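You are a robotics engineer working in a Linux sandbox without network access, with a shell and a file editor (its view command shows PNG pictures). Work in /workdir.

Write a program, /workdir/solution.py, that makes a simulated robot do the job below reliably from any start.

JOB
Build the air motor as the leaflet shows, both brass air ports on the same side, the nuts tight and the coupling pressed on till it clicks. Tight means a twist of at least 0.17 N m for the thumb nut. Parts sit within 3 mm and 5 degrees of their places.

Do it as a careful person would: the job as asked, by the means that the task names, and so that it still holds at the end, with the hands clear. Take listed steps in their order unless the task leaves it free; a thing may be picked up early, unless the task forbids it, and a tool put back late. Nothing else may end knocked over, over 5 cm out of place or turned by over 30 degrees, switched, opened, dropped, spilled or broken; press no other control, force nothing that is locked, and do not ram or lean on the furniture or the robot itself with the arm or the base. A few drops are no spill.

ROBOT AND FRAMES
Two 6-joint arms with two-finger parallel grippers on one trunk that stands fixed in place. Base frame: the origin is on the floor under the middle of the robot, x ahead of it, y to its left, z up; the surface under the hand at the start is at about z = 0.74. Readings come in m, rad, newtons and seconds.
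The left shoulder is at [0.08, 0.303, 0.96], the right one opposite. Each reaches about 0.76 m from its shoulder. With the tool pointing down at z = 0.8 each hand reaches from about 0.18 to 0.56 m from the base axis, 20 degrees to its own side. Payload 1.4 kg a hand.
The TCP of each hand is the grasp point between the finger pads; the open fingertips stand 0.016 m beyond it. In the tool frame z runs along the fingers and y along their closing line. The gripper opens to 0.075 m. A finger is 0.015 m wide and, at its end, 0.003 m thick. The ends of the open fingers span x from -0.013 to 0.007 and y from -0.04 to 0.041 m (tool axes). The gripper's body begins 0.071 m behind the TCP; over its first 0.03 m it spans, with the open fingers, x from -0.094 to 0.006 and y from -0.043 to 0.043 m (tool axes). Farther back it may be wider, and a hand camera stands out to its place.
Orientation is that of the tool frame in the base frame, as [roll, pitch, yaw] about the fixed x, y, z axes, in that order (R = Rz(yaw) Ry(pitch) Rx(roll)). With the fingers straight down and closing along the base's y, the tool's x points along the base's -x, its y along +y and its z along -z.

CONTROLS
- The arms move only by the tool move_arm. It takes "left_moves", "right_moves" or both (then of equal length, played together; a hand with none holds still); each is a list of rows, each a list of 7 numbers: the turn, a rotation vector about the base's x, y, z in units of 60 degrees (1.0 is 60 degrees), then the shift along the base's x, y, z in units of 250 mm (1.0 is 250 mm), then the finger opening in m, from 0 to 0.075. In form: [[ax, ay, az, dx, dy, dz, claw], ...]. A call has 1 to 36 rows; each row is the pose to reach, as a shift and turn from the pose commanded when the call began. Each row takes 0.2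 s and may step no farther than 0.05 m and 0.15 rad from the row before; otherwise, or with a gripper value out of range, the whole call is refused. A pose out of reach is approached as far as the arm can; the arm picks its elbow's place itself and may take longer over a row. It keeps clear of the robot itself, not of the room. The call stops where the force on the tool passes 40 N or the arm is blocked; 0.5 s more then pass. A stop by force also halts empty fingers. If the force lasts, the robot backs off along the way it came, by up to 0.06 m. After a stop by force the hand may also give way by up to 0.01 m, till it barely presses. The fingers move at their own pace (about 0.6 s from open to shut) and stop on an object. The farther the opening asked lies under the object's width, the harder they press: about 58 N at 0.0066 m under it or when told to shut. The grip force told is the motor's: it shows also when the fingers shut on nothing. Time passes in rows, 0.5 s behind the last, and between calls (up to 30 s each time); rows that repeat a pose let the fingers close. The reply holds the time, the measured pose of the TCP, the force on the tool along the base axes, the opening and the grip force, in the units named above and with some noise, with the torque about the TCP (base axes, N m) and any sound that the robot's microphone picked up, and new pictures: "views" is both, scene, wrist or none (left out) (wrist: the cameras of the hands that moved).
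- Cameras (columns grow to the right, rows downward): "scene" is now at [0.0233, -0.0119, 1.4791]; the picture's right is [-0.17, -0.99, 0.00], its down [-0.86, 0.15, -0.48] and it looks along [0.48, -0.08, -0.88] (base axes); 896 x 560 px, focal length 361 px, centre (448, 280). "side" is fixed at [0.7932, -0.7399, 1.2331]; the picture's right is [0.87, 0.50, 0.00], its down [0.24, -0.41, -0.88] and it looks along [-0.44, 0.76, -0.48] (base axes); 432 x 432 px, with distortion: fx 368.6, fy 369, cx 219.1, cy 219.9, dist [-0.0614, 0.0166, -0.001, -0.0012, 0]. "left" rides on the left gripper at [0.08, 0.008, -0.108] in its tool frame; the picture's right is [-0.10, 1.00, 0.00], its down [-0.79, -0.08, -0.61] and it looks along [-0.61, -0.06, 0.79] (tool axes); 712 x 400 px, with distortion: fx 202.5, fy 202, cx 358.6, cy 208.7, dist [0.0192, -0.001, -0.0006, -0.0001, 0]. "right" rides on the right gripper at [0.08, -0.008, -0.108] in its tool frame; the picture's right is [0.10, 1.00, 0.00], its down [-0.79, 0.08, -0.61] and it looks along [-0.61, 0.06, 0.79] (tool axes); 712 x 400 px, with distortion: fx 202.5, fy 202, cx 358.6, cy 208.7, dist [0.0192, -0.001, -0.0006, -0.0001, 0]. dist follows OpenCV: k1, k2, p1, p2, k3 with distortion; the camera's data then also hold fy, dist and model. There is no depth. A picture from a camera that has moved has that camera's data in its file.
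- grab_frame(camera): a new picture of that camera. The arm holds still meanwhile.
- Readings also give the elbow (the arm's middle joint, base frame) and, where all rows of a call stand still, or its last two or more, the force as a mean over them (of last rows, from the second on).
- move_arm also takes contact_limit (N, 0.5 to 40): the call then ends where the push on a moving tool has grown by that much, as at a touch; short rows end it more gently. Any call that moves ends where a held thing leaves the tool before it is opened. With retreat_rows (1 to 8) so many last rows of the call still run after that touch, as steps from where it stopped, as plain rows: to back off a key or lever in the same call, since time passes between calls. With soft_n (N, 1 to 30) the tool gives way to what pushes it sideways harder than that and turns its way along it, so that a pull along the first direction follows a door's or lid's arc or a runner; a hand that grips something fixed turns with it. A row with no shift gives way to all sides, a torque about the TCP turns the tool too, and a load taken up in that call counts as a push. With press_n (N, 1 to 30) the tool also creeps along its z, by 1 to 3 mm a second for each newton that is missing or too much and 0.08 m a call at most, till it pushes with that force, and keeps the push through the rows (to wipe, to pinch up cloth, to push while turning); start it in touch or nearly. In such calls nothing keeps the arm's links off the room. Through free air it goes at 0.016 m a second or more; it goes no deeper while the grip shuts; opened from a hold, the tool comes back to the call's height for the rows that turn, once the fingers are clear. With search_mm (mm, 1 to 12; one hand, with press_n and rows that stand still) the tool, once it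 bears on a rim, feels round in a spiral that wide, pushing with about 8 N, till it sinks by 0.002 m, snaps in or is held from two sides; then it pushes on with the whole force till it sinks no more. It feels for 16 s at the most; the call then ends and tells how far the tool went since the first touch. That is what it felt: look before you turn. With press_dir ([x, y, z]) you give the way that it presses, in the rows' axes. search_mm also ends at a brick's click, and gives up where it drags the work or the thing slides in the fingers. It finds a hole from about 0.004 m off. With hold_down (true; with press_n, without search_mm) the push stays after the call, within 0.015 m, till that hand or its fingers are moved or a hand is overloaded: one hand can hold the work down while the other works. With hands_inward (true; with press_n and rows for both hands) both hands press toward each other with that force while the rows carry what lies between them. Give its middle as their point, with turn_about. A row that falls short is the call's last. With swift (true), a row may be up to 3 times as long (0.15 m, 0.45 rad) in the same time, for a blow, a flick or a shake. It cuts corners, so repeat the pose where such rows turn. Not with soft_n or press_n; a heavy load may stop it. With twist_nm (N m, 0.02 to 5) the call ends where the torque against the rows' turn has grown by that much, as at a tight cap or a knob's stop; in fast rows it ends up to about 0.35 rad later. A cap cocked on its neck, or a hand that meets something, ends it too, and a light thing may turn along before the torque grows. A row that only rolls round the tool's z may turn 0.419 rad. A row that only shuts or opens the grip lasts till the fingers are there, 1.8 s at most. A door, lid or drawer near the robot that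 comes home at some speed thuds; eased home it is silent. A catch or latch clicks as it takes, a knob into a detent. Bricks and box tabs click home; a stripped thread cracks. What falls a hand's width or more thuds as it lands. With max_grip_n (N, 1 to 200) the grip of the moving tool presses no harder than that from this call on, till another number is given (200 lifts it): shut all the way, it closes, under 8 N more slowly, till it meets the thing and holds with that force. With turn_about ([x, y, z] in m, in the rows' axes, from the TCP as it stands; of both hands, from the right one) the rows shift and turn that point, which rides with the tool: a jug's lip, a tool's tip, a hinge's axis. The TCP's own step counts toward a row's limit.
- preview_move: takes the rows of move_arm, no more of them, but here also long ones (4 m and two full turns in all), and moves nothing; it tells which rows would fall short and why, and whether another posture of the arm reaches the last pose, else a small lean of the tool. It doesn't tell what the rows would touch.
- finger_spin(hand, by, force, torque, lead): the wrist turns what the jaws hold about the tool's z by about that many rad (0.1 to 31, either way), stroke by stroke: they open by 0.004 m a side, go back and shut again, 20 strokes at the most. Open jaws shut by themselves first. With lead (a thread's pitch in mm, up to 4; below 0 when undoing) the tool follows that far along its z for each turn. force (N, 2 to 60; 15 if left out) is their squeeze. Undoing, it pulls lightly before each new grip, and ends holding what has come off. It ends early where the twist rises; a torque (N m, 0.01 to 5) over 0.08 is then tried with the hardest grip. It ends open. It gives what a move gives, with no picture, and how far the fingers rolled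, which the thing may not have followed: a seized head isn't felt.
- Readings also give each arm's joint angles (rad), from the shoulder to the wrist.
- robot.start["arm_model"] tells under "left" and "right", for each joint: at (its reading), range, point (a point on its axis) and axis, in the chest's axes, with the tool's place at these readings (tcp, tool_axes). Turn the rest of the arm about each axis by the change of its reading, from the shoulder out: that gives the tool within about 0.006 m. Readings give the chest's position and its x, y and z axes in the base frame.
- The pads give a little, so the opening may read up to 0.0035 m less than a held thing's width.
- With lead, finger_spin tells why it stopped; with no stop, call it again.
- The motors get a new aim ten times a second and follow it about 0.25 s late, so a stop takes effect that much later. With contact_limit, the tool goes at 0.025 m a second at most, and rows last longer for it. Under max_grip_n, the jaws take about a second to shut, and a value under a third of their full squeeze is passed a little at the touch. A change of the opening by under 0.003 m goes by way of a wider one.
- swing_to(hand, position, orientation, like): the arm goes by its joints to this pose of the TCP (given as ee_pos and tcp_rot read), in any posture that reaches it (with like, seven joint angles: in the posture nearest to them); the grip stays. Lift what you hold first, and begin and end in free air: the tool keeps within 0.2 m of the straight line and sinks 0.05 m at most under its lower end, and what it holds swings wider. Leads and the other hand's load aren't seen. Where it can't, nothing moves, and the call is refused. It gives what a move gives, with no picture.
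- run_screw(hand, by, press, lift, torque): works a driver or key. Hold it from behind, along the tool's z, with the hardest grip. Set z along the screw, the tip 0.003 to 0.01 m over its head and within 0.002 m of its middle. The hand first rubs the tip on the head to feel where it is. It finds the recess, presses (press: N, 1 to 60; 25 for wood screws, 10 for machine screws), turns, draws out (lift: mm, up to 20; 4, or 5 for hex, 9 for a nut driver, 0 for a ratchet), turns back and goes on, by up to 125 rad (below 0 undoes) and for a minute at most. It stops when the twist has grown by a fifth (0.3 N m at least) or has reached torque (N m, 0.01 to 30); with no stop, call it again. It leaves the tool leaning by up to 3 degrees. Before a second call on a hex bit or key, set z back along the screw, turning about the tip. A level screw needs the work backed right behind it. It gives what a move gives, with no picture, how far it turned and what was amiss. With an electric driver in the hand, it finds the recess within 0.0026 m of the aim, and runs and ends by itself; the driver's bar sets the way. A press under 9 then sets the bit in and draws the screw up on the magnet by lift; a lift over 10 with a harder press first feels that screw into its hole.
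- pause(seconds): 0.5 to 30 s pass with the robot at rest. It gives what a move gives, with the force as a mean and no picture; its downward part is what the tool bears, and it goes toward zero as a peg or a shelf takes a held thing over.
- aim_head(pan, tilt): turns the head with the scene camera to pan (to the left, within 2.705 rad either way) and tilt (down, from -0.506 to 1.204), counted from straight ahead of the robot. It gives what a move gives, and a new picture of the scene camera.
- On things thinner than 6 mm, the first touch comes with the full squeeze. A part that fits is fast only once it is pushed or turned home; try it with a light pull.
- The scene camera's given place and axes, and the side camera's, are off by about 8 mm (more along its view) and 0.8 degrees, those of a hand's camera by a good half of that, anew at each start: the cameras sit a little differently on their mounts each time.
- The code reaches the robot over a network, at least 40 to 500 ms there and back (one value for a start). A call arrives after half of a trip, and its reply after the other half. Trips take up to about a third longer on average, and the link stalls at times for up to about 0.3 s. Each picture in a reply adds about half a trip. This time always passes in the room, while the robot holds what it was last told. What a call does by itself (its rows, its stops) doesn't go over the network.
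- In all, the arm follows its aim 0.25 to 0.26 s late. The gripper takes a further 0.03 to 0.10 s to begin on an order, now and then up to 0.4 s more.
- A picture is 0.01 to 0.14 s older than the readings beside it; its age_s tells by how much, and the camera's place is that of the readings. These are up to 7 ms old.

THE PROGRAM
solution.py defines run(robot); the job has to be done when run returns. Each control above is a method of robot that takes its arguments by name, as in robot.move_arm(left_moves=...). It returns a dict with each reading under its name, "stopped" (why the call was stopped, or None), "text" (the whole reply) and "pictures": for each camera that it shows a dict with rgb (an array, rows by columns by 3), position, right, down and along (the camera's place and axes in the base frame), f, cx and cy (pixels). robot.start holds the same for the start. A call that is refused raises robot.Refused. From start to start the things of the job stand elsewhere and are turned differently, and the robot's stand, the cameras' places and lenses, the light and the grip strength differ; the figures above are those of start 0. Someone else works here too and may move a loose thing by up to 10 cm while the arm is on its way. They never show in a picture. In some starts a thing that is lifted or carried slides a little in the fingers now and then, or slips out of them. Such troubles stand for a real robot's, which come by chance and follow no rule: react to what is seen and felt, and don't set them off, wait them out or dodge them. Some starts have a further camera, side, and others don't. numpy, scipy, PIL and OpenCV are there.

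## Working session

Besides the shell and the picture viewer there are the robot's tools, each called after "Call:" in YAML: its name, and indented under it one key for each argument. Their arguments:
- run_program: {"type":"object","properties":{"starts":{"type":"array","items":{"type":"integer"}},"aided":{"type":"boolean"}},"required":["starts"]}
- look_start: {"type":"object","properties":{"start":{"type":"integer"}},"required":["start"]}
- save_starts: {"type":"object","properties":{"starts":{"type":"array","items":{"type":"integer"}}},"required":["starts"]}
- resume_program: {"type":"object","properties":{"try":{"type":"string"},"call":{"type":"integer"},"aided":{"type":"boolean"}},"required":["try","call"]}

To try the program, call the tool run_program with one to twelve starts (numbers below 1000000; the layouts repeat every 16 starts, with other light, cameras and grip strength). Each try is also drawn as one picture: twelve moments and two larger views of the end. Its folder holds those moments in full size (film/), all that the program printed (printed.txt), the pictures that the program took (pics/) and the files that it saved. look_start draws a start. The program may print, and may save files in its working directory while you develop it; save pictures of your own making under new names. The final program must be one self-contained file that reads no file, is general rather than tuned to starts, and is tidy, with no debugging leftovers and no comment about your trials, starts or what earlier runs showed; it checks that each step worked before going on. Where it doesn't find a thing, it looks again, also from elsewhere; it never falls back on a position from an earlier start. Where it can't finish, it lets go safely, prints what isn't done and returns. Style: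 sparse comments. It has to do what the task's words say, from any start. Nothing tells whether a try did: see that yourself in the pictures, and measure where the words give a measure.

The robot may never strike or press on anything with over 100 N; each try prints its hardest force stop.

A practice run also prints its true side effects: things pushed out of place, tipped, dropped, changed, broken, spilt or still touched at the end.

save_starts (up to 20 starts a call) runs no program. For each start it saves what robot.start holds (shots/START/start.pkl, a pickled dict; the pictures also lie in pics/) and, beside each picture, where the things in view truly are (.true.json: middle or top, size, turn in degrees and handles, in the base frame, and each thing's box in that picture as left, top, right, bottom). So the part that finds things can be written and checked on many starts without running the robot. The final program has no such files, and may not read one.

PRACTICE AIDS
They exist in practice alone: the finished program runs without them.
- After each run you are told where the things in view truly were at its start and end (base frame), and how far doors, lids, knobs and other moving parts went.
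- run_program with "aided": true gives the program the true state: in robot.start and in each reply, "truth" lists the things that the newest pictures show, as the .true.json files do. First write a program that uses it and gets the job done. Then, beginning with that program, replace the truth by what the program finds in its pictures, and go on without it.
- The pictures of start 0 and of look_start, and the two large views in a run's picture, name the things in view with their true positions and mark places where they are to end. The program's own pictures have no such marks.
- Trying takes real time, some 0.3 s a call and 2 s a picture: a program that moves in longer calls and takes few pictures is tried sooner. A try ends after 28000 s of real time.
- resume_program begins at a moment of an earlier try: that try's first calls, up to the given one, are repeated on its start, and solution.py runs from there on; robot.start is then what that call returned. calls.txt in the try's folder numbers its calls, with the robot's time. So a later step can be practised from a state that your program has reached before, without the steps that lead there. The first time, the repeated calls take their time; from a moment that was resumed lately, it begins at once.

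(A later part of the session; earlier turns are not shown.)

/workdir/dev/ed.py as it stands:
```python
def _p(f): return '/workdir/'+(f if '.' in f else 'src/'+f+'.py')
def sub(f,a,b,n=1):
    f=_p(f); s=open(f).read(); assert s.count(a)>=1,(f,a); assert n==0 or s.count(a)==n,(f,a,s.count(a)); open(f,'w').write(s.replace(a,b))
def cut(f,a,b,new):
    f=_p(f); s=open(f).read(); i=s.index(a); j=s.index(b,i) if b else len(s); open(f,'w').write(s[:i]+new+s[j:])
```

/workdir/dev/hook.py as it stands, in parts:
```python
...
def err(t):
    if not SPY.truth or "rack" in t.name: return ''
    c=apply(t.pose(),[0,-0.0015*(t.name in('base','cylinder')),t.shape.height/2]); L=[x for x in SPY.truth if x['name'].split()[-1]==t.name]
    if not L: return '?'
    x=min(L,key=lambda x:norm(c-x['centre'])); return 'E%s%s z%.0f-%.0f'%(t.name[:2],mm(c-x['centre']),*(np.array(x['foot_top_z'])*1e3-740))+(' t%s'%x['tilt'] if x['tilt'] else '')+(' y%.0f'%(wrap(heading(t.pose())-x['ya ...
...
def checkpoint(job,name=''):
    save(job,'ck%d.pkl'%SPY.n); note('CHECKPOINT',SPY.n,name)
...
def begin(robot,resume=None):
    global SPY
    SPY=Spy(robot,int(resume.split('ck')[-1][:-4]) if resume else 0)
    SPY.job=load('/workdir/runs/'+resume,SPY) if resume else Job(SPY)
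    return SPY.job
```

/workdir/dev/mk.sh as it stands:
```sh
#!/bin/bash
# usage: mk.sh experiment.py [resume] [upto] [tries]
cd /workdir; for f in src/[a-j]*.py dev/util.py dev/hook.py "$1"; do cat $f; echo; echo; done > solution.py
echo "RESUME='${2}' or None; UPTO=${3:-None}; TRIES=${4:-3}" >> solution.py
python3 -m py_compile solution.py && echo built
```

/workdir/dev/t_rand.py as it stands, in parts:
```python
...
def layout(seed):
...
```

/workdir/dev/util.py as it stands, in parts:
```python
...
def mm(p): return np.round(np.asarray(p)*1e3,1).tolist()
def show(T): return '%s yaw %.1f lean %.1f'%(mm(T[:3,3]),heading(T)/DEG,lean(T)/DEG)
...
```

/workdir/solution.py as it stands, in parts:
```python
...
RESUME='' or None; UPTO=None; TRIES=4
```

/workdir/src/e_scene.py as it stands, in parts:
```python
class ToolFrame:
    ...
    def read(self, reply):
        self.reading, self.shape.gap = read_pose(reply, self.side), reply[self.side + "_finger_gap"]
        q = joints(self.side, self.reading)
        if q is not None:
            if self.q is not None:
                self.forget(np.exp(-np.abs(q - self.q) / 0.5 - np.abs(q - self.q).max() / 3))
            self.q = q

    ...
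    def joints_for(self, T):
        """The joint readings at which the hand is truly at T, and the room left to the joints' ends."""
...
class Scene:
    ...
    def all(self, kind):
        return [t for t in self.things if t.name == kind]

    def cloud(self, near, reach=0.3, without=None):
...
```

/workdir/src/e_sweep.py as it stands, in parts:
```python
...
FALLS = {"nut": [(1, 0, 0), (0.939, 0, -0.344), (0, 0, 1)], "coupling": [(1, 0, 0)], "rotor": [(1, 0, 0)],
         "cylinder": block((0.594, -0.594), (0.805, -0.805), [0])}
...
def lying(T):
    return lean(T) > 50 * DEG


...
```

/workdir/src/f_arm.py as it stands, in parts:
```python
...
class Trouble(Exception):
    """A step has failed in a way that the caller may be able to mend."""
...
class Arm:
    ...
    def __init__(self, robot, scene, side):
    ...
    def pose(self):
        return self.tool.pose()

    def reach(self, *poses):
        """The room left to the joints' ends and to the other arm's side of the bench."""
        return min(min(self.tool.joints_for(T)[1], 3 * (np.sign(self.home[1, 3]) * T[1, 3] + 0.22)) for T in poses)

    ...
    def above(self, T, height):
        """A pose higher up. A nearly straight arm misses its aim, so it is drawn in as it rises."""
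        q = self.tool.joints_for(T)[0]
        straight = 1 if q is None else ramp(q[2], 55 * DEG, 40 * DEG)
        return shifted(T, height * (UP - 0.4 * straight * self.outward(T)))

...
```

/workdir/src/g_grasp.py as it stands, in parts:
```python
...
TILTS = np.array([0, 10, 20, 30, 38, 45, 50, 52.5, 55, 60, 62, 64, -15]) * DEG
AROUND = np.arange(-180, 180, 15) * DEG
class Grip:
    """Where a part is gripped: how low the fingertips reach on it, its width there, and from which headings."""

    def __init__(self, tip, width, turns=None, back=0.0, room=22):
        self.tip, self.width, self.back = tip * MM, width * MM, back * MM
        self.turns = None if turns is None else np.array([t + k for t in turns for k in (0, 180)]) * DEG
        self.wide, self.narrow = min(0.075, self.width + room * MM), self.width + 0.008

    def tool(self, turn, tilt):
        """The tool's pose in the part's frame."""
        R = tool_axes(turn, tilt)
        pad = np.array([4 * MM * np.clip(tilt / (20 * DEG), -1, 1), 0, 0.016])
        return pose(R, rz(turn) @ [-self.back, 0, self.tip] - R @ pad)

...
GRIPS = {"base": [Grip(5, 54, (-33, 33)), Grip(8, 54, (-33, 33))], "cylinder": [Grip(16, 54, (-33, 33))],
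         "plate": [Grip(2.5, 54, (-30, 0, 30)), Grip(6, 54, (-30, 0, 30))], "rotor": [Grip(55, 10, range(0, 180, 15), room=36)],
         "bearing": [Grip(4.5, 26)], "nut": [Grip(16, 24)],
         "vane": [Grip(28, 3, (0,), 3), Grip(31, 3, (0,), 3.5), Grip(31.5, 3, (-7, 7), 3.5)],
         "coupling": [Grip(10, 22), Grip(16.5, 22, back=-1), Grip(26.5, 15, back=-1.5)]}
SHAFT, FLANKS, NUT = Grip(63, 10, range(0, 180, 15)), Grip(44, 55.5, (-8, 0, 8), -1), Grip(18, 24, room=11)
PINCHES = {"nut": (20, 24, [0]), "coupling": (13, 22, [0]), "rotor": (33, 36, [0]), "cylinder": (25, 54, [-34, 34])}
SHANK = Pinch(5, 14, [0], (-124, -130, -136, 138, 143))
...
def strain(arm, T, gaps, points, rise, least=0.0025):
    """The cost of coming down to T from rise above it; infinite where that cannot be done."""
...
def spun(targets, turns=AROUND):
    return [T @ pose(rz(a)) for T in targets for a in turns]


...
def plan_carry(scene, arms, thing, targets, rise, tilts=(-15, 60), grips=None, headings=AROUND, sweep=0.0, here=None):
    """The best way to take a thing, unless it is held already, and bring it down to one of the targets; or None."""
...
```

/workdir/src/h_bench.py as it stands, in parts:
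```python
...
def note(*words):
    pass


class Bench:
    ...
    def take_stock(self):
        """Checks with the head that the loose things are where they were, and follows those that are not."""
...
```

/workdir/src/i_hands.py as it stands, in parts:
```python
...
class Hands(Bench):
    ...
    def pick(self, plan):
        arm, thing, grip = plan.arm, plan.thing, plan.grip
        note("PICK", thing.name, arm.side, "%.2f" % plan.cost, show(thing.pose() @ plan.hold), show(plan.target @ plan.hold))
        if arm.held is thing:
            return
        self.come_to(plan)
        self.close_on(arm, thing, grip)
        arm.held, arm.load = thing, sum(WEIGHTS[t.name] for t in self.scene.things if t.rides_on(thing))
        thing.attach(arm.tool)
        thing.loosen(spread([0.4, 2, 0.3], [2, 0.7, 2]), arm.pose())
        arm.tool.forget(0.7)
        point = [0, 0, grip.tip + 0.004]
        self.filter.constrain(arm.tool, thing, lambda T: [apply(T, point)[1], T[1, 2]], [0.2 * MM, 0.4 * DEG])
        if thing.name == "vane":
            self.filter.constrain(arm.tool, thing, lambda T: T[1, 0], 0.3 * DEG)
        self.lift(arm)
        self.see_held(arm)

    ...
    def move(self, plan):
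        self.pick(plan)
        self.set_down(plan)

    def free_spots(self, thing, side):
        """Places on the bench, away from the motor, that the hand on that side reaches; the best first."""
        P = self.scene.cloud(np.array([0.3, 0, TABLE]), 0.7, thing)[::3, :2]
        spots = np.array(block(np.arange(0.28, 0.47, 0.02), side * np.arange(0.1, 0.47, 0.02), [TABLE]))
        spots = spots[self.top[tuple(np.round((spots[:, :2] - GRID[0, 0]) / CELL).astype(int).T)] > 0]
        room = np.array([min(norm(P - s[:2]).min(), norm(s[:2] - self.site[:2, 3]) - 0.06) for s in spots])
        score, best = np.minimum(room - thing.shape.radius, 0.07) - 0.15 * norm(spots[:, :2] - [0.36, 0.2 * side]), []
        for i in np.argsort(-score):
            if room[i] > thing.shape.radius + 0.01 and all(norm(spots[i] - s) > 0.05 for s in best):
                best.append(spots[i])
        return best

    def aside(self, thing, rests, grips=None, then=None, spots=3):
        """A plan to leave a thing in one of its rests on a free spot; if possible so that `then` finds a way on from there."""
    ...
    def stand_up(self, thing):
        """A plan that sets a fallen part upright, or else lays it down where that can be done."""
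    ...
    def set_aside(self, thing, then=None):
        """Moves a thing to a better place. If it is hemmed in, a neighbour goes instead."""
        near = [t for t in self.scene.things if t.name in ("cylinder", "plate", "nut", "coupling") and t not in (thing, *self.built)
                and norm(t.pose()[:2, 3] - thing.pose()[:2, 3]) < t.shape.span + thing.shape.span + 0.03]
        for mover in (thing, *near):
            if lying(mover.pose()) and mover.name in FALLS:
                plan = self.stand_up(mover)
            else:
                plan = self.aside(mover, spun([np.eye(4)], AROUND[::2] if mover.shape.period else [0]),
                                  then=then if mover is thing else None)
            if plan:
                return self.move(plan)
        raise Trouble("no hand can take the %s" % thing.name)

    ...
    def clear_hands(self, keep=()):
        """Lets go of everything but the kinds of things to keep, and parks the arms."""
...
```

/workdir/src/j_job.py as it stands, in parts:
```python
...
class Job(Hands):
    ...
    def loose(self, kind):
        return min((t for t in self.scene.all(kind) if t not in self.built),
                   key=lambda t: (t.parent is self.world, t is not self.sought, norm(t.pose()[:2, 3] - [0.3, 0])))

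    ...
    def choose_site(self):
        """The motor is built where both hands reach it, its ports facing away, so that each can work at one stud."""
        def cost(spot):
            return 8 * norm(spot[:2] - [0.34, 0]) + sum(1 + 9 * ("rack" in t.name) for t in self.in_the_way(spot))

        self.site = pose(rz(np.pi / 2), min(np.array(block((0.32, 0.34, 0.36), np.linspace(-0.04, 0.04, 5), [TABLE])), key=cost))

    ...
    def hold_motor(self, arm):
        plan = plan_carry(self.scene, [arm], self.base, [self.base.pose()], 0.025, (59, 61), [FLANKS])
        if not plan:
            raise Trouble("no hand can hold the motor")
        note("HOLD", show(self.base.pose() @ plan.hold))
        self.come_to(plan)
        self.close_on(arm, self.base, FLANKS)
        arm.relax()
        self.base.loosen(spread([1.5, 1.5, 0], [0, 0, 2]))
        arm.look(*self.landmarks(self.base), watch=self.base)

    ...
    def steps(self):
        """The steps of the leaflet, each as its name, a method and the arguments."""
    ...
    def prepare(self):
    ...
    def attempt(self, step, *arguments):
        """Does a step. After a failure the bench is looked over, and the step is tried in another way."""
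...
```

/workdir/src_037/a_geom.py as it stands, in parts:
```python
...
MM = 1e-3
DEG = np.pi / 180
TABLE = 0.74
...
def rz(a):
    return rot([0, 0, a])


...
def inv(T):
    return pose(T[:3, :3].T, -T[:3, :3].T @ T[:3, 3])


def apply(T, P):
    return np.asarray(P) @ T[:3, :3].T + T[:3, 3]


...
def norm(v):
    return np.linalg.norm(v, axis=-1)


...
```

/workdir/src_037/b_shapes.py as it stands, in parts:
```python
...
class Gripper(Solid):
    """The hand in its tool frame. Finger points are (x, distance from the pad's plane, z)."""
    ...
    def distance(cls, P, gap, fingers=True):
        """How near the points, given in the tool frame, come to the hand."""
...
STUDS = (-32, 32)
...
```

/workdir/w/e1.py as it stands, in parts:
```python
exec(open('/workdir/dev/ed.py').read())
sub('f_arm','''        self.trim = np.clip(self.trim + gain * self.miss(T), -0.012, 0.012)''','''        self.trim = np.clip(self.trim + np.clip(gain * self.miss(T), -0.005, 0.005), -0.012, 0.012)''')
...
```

```bash
cd /workdir; cat > /tmp/e4.py <<'E'
exec(open('/workdir/dev/ed.py').read())
sub('g_grasp','''    def __init__(self, tip, width, turns=None, back=0.0, room=22):
        self.tip, self.width, self.back = tip * MM, width * MM, back * MM
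''','''    def __init__(self, tip, width, turns=None, back=0.0, room=22, x=0.0):
        self.tip, self.width, self.back, self.x = tip * MM, width * MM, back * MM, x * MM
''')
sub('g_grasp','''        return pose(R, rz(turn) @ [-self.back, 0, self.tip] - R @ pad)''','''        return pose(R, rz(turn) @ [-self.back, 0, 0] + [self.x, 0, self.tip] - R @ pad)''')
sub('g_grasp','''PINCHES = {''','''# Grips on one end of a part, with a finger in its middle hole.
RIMS = {kind: [Grip(tip, 41 - hole, (75, 90, 105), room=16, x=side * (39 + hole) / 2) for side in (-1, 1)]
        for kind, tip, hole in (("base", 11.5, 13), ("cylinder", 32, 20.5), ("plate", 9.5, 13))}
PINCHES = {''')
sub('i_hands','point = [0, 0, grip.tip + 0.004]','point = [grip.x, 0, grip.tip + 0.004]')
sub('i_hands','''        for mover in (thing, *near):
            if lying(mover.pose()) and mover.name in FALLS:
                plan = self.stand_up(mover)
            else:
                plan = self.aside(mover, spun([np.eye(4)], AROUND[::2] if mover.shape.period else [0]),
                                  then=then if mover is thing else None)
''','''        for mover in (thing, *near):
            if lying(mover.pose()) and mover.name in FALLS:
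                plan = self.stand_up(mover)
            else:
                rests = spun([np.eye(4)], AROUND[::2] if mover.shape.period else [0])
                plan = self.aside(mover, rests, GRIPS[mover.name] + RIMS.get(mover.name, []), then if mover is thing else None)
''')
sub('i_hands','''        room = np.array([min(norm(P - s[:2]).min(), norm(s[:2] - self.site[:2, 3]) - 0.06) for s in spots])
''','''        # The coupling is still about when a hand holds the motor from the side.
        way = [1, thing.name != "coupling"]
        room = np.array([min(norm(P - s[:2]).min(), norm((s[:2] - self.site[:2, 3]) * way) - 0.06) for s in spots])
''')
sub('j_job','''        plan = plan_carry(self.scene, [arm], self.base, [self.base.pose()], 0.025, (59, 61), [FLANKS])
        if not plan:
            raise Trouble("no hand can hold the motor")
''','''        def way():
            return plan_carry(self.scene, [arm], self.base, [self.base.pose()], 0.025, (59, 61), [FLANKS])

        if not way() and norm(self.loose("coupling").pose()[:2, 3] - self.base.pose()[:2, 3]) < 0.3:
            self.set_aside(self.loose("coupling"))
        plan = way()
        if not plan:
            raise Trouble("no hand can hold the motor")
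''')
E
python3 /tmp/e4.py; (python3 dev/t_rand.py 3 7 10 > w/r0.txt 2>&1 &) ; python3 dev/t_rand.py 47 50  > w/r1.txt 2>&1; sleep 20; cat w/r0.txt w/r1.txt | cut -c1-250
```

```text
3 yaw0 FAILED placing the base: Trouble('no hand can take the base') 4s cpu, 56s, 33 calls [340.0, 0.0] cyR50 nuR30 relays 3
      cyl[358, -201]150 pla[485, -7]126 nut[459, -160]0 nut[429, 62]0 cou[651, 222]0 bea[580, 264]0 bea[575, 195]0 bea[575, 250]-0 van[570, -160]-0 bas[733, -237]24 rot[379, 400]126
7 yaw0 ok 33s cpu, 1084s, 569 calls [340.0, 0.0] baR52 baR0 beL20 cyR10 roL0 vaR30 vaR30 vaR30 vaR30 plL0 beL20 nuR0 nuL0 coR0 relays 1
47 yaw0 FAILED placing the base: Trouble('no hand can take the base') 1s cpu, 0s, 0 calls [340.0, 0.0]  relays 1
      cyl[344, 311]-64 pla[334, 220]5 nut[454, -149]0 nut[674, -247]0 cou[279, 53]0 bea[525, 196]-1 bea[525, 245]-1 bea[525, 250]0 van[520, -160]0 bas[674, 425]-27 rot[564, -30]126
50 yaw0 ok 38s cpu, 1096s, 581 calls [360.0, -20.0] roR10 baR38 beL0 cyR0 roR0 vaR30 vaR30 vaR30 vaR30 plL0 beL18 nuL10 nuR10 coR0 coR10 relays 0
```

```bash
cd /workdir; cat w/r0.txt | tail -2 | cut -c1-200; cat > dev/t_why.py <<'E'
import sys
args=sys.argv[1:]; exec(open('/workdir/dev/t_rand.py').read().split("if __name__=='__main__':\n    for a")[0])
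job,tag=layout(int(args[0])); job.choose_site(); b=job.scene.all(args[1])[0]; print(show(b.pose()))
W=job.scene.walls; F=W[W[:,2]<TABLE+0.001]; print('leaflet',mm(F[norm(F[:,:2]-b.pose()[:2,3]).argmin()]))
pts=job.scene.cloud(b.pose()[:3,3],0.3,b); skin=b.shape.skin
for arm in job.arms:
  for gi,g in enumerate(GRIPS[b.name]+RIMS.get(b.name,[])):
    own=skin[skin[:,2]>g.tip+0.03]
    for turn in g.turns if g.turns is not None else AROUND:
        for tilt in TILTS:
            H=g.tool(turn,tilt); T=b.pose()@H; r=arm.reach(T)
            if r<0.0 or tilt>56*DEG: continue
            floor=min(apply(T,p)[:,2].min() for p in Gripper.BODY)-TABLE-0.002; P=apply(inv(T),pts)
            d=[min(Gripper.distance(P[i:i+1]-h*T[2,:3],g.wide) for h in (0,.012,.03)) for i in range(0,len(P),3)]
            print(arm.side[0],gi,round(turn/DEG),round(tilt/DEG),'reach %.2f up %.2f'%(r,arm.reach(arm.above(T,0.025))),'floor %.1f'%(floor*1e3),'free %.1f'%(1e3*min(d)),mm(pts[::3][np.argmin(d)]),'own %.1f'%(1e3*Gripper.distance(apply(inv(H),own),g.wide,False)),'strain %.2f'%strain(arm,T,[g.wide],pts,0.025), np.round(arm.tool.joints_for(T)[0]/DEG))
E
python3 dev/t_why.py 47 base; python3 dev/t_why.py 3 base
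```

```text
7 yaw0 ok 33s cpu, 1084s, 569 calls [340.0, 0.0] baR52 baR0 beL20 cyR10 roL0 vaR30 vaR30 vaR30 vaR30 plL0 beL20 nuR0 nuL0 coR0 relays 1
10 yaw0 ok 30s cpu, 1087s, 567 calls [340.0, 0.0] baR38 beL0 cyR60 cyR0 roL30 vaR30 vaR30 vaR30 vaR30 plL0 beL10 nuR0 nuR10 coL10 relays 1
[674.1, 425.4, 740.0] yaw -27.0 lean 0.0
leaflet [670.1, 370.9, 740.0]
l 0 33 38 reach 0.53 up 0.54 floor 40.8 free -7.4 [654.1, 371.1, 820.0] own 3.1 strain inf [11. 70. 51. 22. -1. -3.]
l 0 33 45 reach 0.81 up 0.80 floor 23.8 free -6.2 [670.1, 370.6, 860.0] own 6.6 strain inf [11. 65. 67.  5. -2. -3.]
l 0 33 50 reach 0.95 up 0.95 floor 11.4 free -6.2 [654.1, 371.1, 820.0] own 9.8 strain inf [11. 62. 75. -6. -2. -2.]
l 0 33 52 reach 0.98 up 1.02 floor 5.1 free -7.7 [654.1, 371.1, 820.0] own 11.6 strain inf [ 11.  62.  79. -12.  -2.  -2.]
l 0 33 55 reach 0.99 up 1.05 floor -2.3 free -6.8 [654.1, 371.1, 820.0] own 13.5 strain inf [ 11.  61.  82. -17.  -3.  -2.]
l 1 33 38 reach 0.52 up 0.54 floor 43.8 free -6.4 [654.1, 371.1, 820.0] own 5.4 strain inf [11. 70. 51. 22. -1. -3.]
l 1 33 45 reach 0.81 up 0.80 floor 26.8 free -5.3 [670.1, 370.6, 860.0] own 8.7 strain inf [11. 64. 67.  5. -2. -3.]
l 1 33 50 reach 0.95 up 0.95 floor 14.4 free -7.6 [654.1, 371.1, 820.0] own 11.7 strain inf [11. 62. 75. -6. -2. -2.]
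l 1 33 52 reach 0.99 up 1.02 floor 8.1 free -6.9 [654.1, 371.1, 820.0] own 13.4 strain inf [ 11.  61.  79. -11.  -2.  -2.]
l 1 33 55 reach 1.00 up 1.06 floor 0.7 free -6.0 [654.1, 371.1, 820.0] own 15.2 strain inf [ 11.  61.  82. -16.  -3.  -2.]
l 2 75 38 reach 0.49 up 0.51 floor 47.3 free -2.4 [654.1, 371.1, 820.0] own 23.7 strain inf [ 7. 70. 48. 32. 26. 35.]
l 2 75 45 reach 0.73 up 0.72 floor 30.3 free -2.4 [654.1, 371.1, 820.0] own 29.0 strain inf [ 5. 65. 63. 17. 31. 34.]
l 2 75 50 reach 0.86 up 0.85 floor 17.9 free -2.4 [654.1, 371.1, 820.0] own 30.0 strain inf [ 4. 63. 70.  7. 34. 32.]
l 2 75 52 reach 0.92 up 0.91 floor 11.6 free -2.4 [654.1, 371.1, 820.0] own 30.0 strain inf [ 4. 62. 73.  2. 35. 31.]
l 2 75 55 reach 0.89 up 0.89 floor 4.2 free -9.1 [550.0, 318.1, 756.0] own 30.0 strain inf [ 3. 62. 76. -3. 37. 30.]
l 2 90 45 reach 0.39 up 0.47 floor 30.3 free -7.1 [654.1, 371.1, 820.0] own 30.0 strain inf [ 4. 74. 43. 37. 40. 50.]
l 2 90 50 reach 0.54 up 0.55 floor 17.9 free -6.1 [654.1, 371.1, 820.0] own 30.0 strain inf [ 2. 71. 52. 28. 44. 49.]
l 2 90 52 reach 0.60 up 0.59 floor 11.6 free -6.0 [654.1, 371.1, 820.0] own 30.0 strain inf [ 2. 70. 55. 23. 46. 48.]
l 2 90 55 reach 0.66 up 0.65 floor 4.2 free -5.5 [654.1, 371.1, 820.0] own 30.0 strain inf [ 1. 69. 58. 19. 48. 47.]
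l 3 75 50 reach 0.36 up 0.48 floor 17.9 free -16.6 [670.1, 370.6, 860.0] own 23.0 strain inf [ 2. 77. 41. 23. 36. 35.]
l 3 75 52 reach 0.46 up 0.52 floor 11.6 free -16.5 [670.1, 370.6, 860.0] own 24.9 strain inf [ 1. 75. 47. 17. 37. 34.]
l 3 75 55 reach 0.54 up 0.57 floor 4.2 free -16.0 [669.7, 346.6, 860.0] own 26.9 strain inf [ 1. 73. 52. 12. 39. 32.]
[732.9, -237.1, 740.0] yaw 24.1 lean 0.0
leaflet [745.7, -176.2, 740.0]
r 0 -33 50 reach 0.32 up 0.48 floor 11.4 free -10.1 [574.6, -221.6, 776.3] own 9.8 strain inf [  8.  79.  39.  13. -12. -10.]
r 0 -33 52 reach 0.45 up 0.53 floor 5.1 free -10.9 [577.7, -209.6, 758.0] own 11.6 strain inf [  9.  76.  46.   6. -13.  -9.]
r 0 -33 55 reach 0.54 up 0.58 floor -2.3 free -11.4 [574.5, -221.6, 754.7] own 13.5 strain inf [  9.  75.  52.  -1. -13.  -9.]
r 1 -33 50 reach 0.32 up 0.48 floor 14.4 free -10.1 [574.6, -221.6, 767.7] own 11.7 strain inf [  8.  79.  39.  13. -12. -10.]
r 1 -33 52 reach 0.45 up 0.53 floor 8.1 free -10.8 [574.6, -221.6, 776.3] own 13.4 strain inf [  9.  76.  46.   6. -13.  -9.]
r 1 -33 55 reach 0.55 up 0.58 floor 0.7 free -11.4 [581.0, -204.4, 758.0] own 15.2 strain inf [  9.  74.  52.  -0. -13.  -9.]
```

```bash
cd /workdir; cat > /tmp/e5.py <<'E'
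exec(open('/workdir/dev/ed.py').read())
cut('g_grasp','# Grips on one end of a part','PINCHES = {','''# Grips for a part whose flanks are out of reach: by a stud, or by one end with a finger in the middle hole.
ENDS = {"base": [Grip(52, 6, range(0, 180, 30), x=x) for x in STUDS],
        "cylinder": [Grip(32, 20.5, (75, 90, 105), room=16, x=x) for x in (-30, 30)],
        "plate": [Grip(9.5, 28, (75, 90, 105), room=16, x=x) for x in (-26, 26)]}
''')
sub('i_hands','RIMS.get','ENDS.get')
sub('dev/t_why.py','RIMS.get','ENDS.get')
E
python3 /tmp/e5.py; (python3 dev/t_rand.py 3 7 > w/r0.txt 2>&1 &) ; python3 dev/t_rand.py 47 10  > w/r1.txt 2>&1; sleep 15; cat w/r0.txt w/r1.txt | cut -c1-250
cat > dev/ends.py <<'E'
import traceback
def run(robot):
    START=int(abs(robot.start['left_ee_pos'][0])*1e5); rng=np.random.default_rng(START)
    job=begin(robot,RESUME)
    def ends(kind):
        th=job.base if kind=='base' else job.loose(kind)
        pc=plan_carry
        def steep(*a,**k): return pc(*a,(38,55),**k)
        globals()['plan_carry']=steep
        try: plan=job.aside(th,spun([np.eye(4)],AROUND[::2]),ENDS[kind][::rng.choice([1,-1])])
        finally: globals()['plan_carry']=pc
        plan=plan or job.aside(th,spun([np.eye(4)],AROUND[::2]),ENDS[kind])
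        if not plan: return note('NOPLAN',kind)
        note('ENDS',kind,plan.grip.x,show(plan.hold)); job.move(plan); note('PUT',show(th.pose()),err(th))
    try:
        job.done=0; job.prepare(); job.todo=list(job.steps()); checkpoint(job,'survey')
    except Exception as e:
        note('FAILED',traceback.format_exc()); print('FAILED survey',repr(e)); return
    try: ends('base')
    except Trouble as e: note('TROUBLE',repr(e)); print('base',e); job.clear_hands(); job.take_stock()
    for name,*step in job.todo[:2]+[(k,ends,k) for k in ('cylinder','plate')]:
        try:
            note('STEP',name); job.attempt(*step); job.done+=1; checkpoint(job,'after '+name); print('ok',name)
        except Exception as e:
            note('FAILED',traceback.format_exc()); print('FAILED',name,repr(e))
    try: job.clear_hands()
    except Trouble: pass
E
dev/mk.sh dev/ends.py "" None 3
```

```text
3 yaw0 ok 44s cpu, 1129s, 599 calls [340.0, 0.0] baR45 baR0 beL20 cyR50 cyR0 roL0 vaR30 vaR30 vaR30 vaR30 plL20 beL0 nuL10 nuR30 coL30 coL10 relays 3
7 yaw0 ok 37s cpu, 1086s, 569 calls [340.0, 0.0] baR60 baR0 beL20 cyR10 roL0 vaR30 vaR30 vaR30 vaR30 plL0 beL20 nuR0 nuL0 coR0 relays 1
47 yaw0 ok 43s cpu, 1067s, 564 calls [340.0, 0.0] baL38 baL0 beL0 cyL0 roR30 vaR30 vaR30 vaR30 vaR30 plL0 beL10 nuR0 nuR38 coR0 relays 1
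10 yaw0 ok 39s cpu, 1087s, 567 calls [340.0, 0.0] baR38 beL0 cyR60 cyR0 roL30 vaR30 vaR30 vaR30 vaR30 plL0 beL10 nuR0 nuR10 coL10 relays 1
built
```

```bash
cd /workdir; (for i in 1 2 3 4; do sleep 150; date; top -bn1 | head -14; done > w/top.txt 2>&1 &) ; echo started
```

```text
started
```

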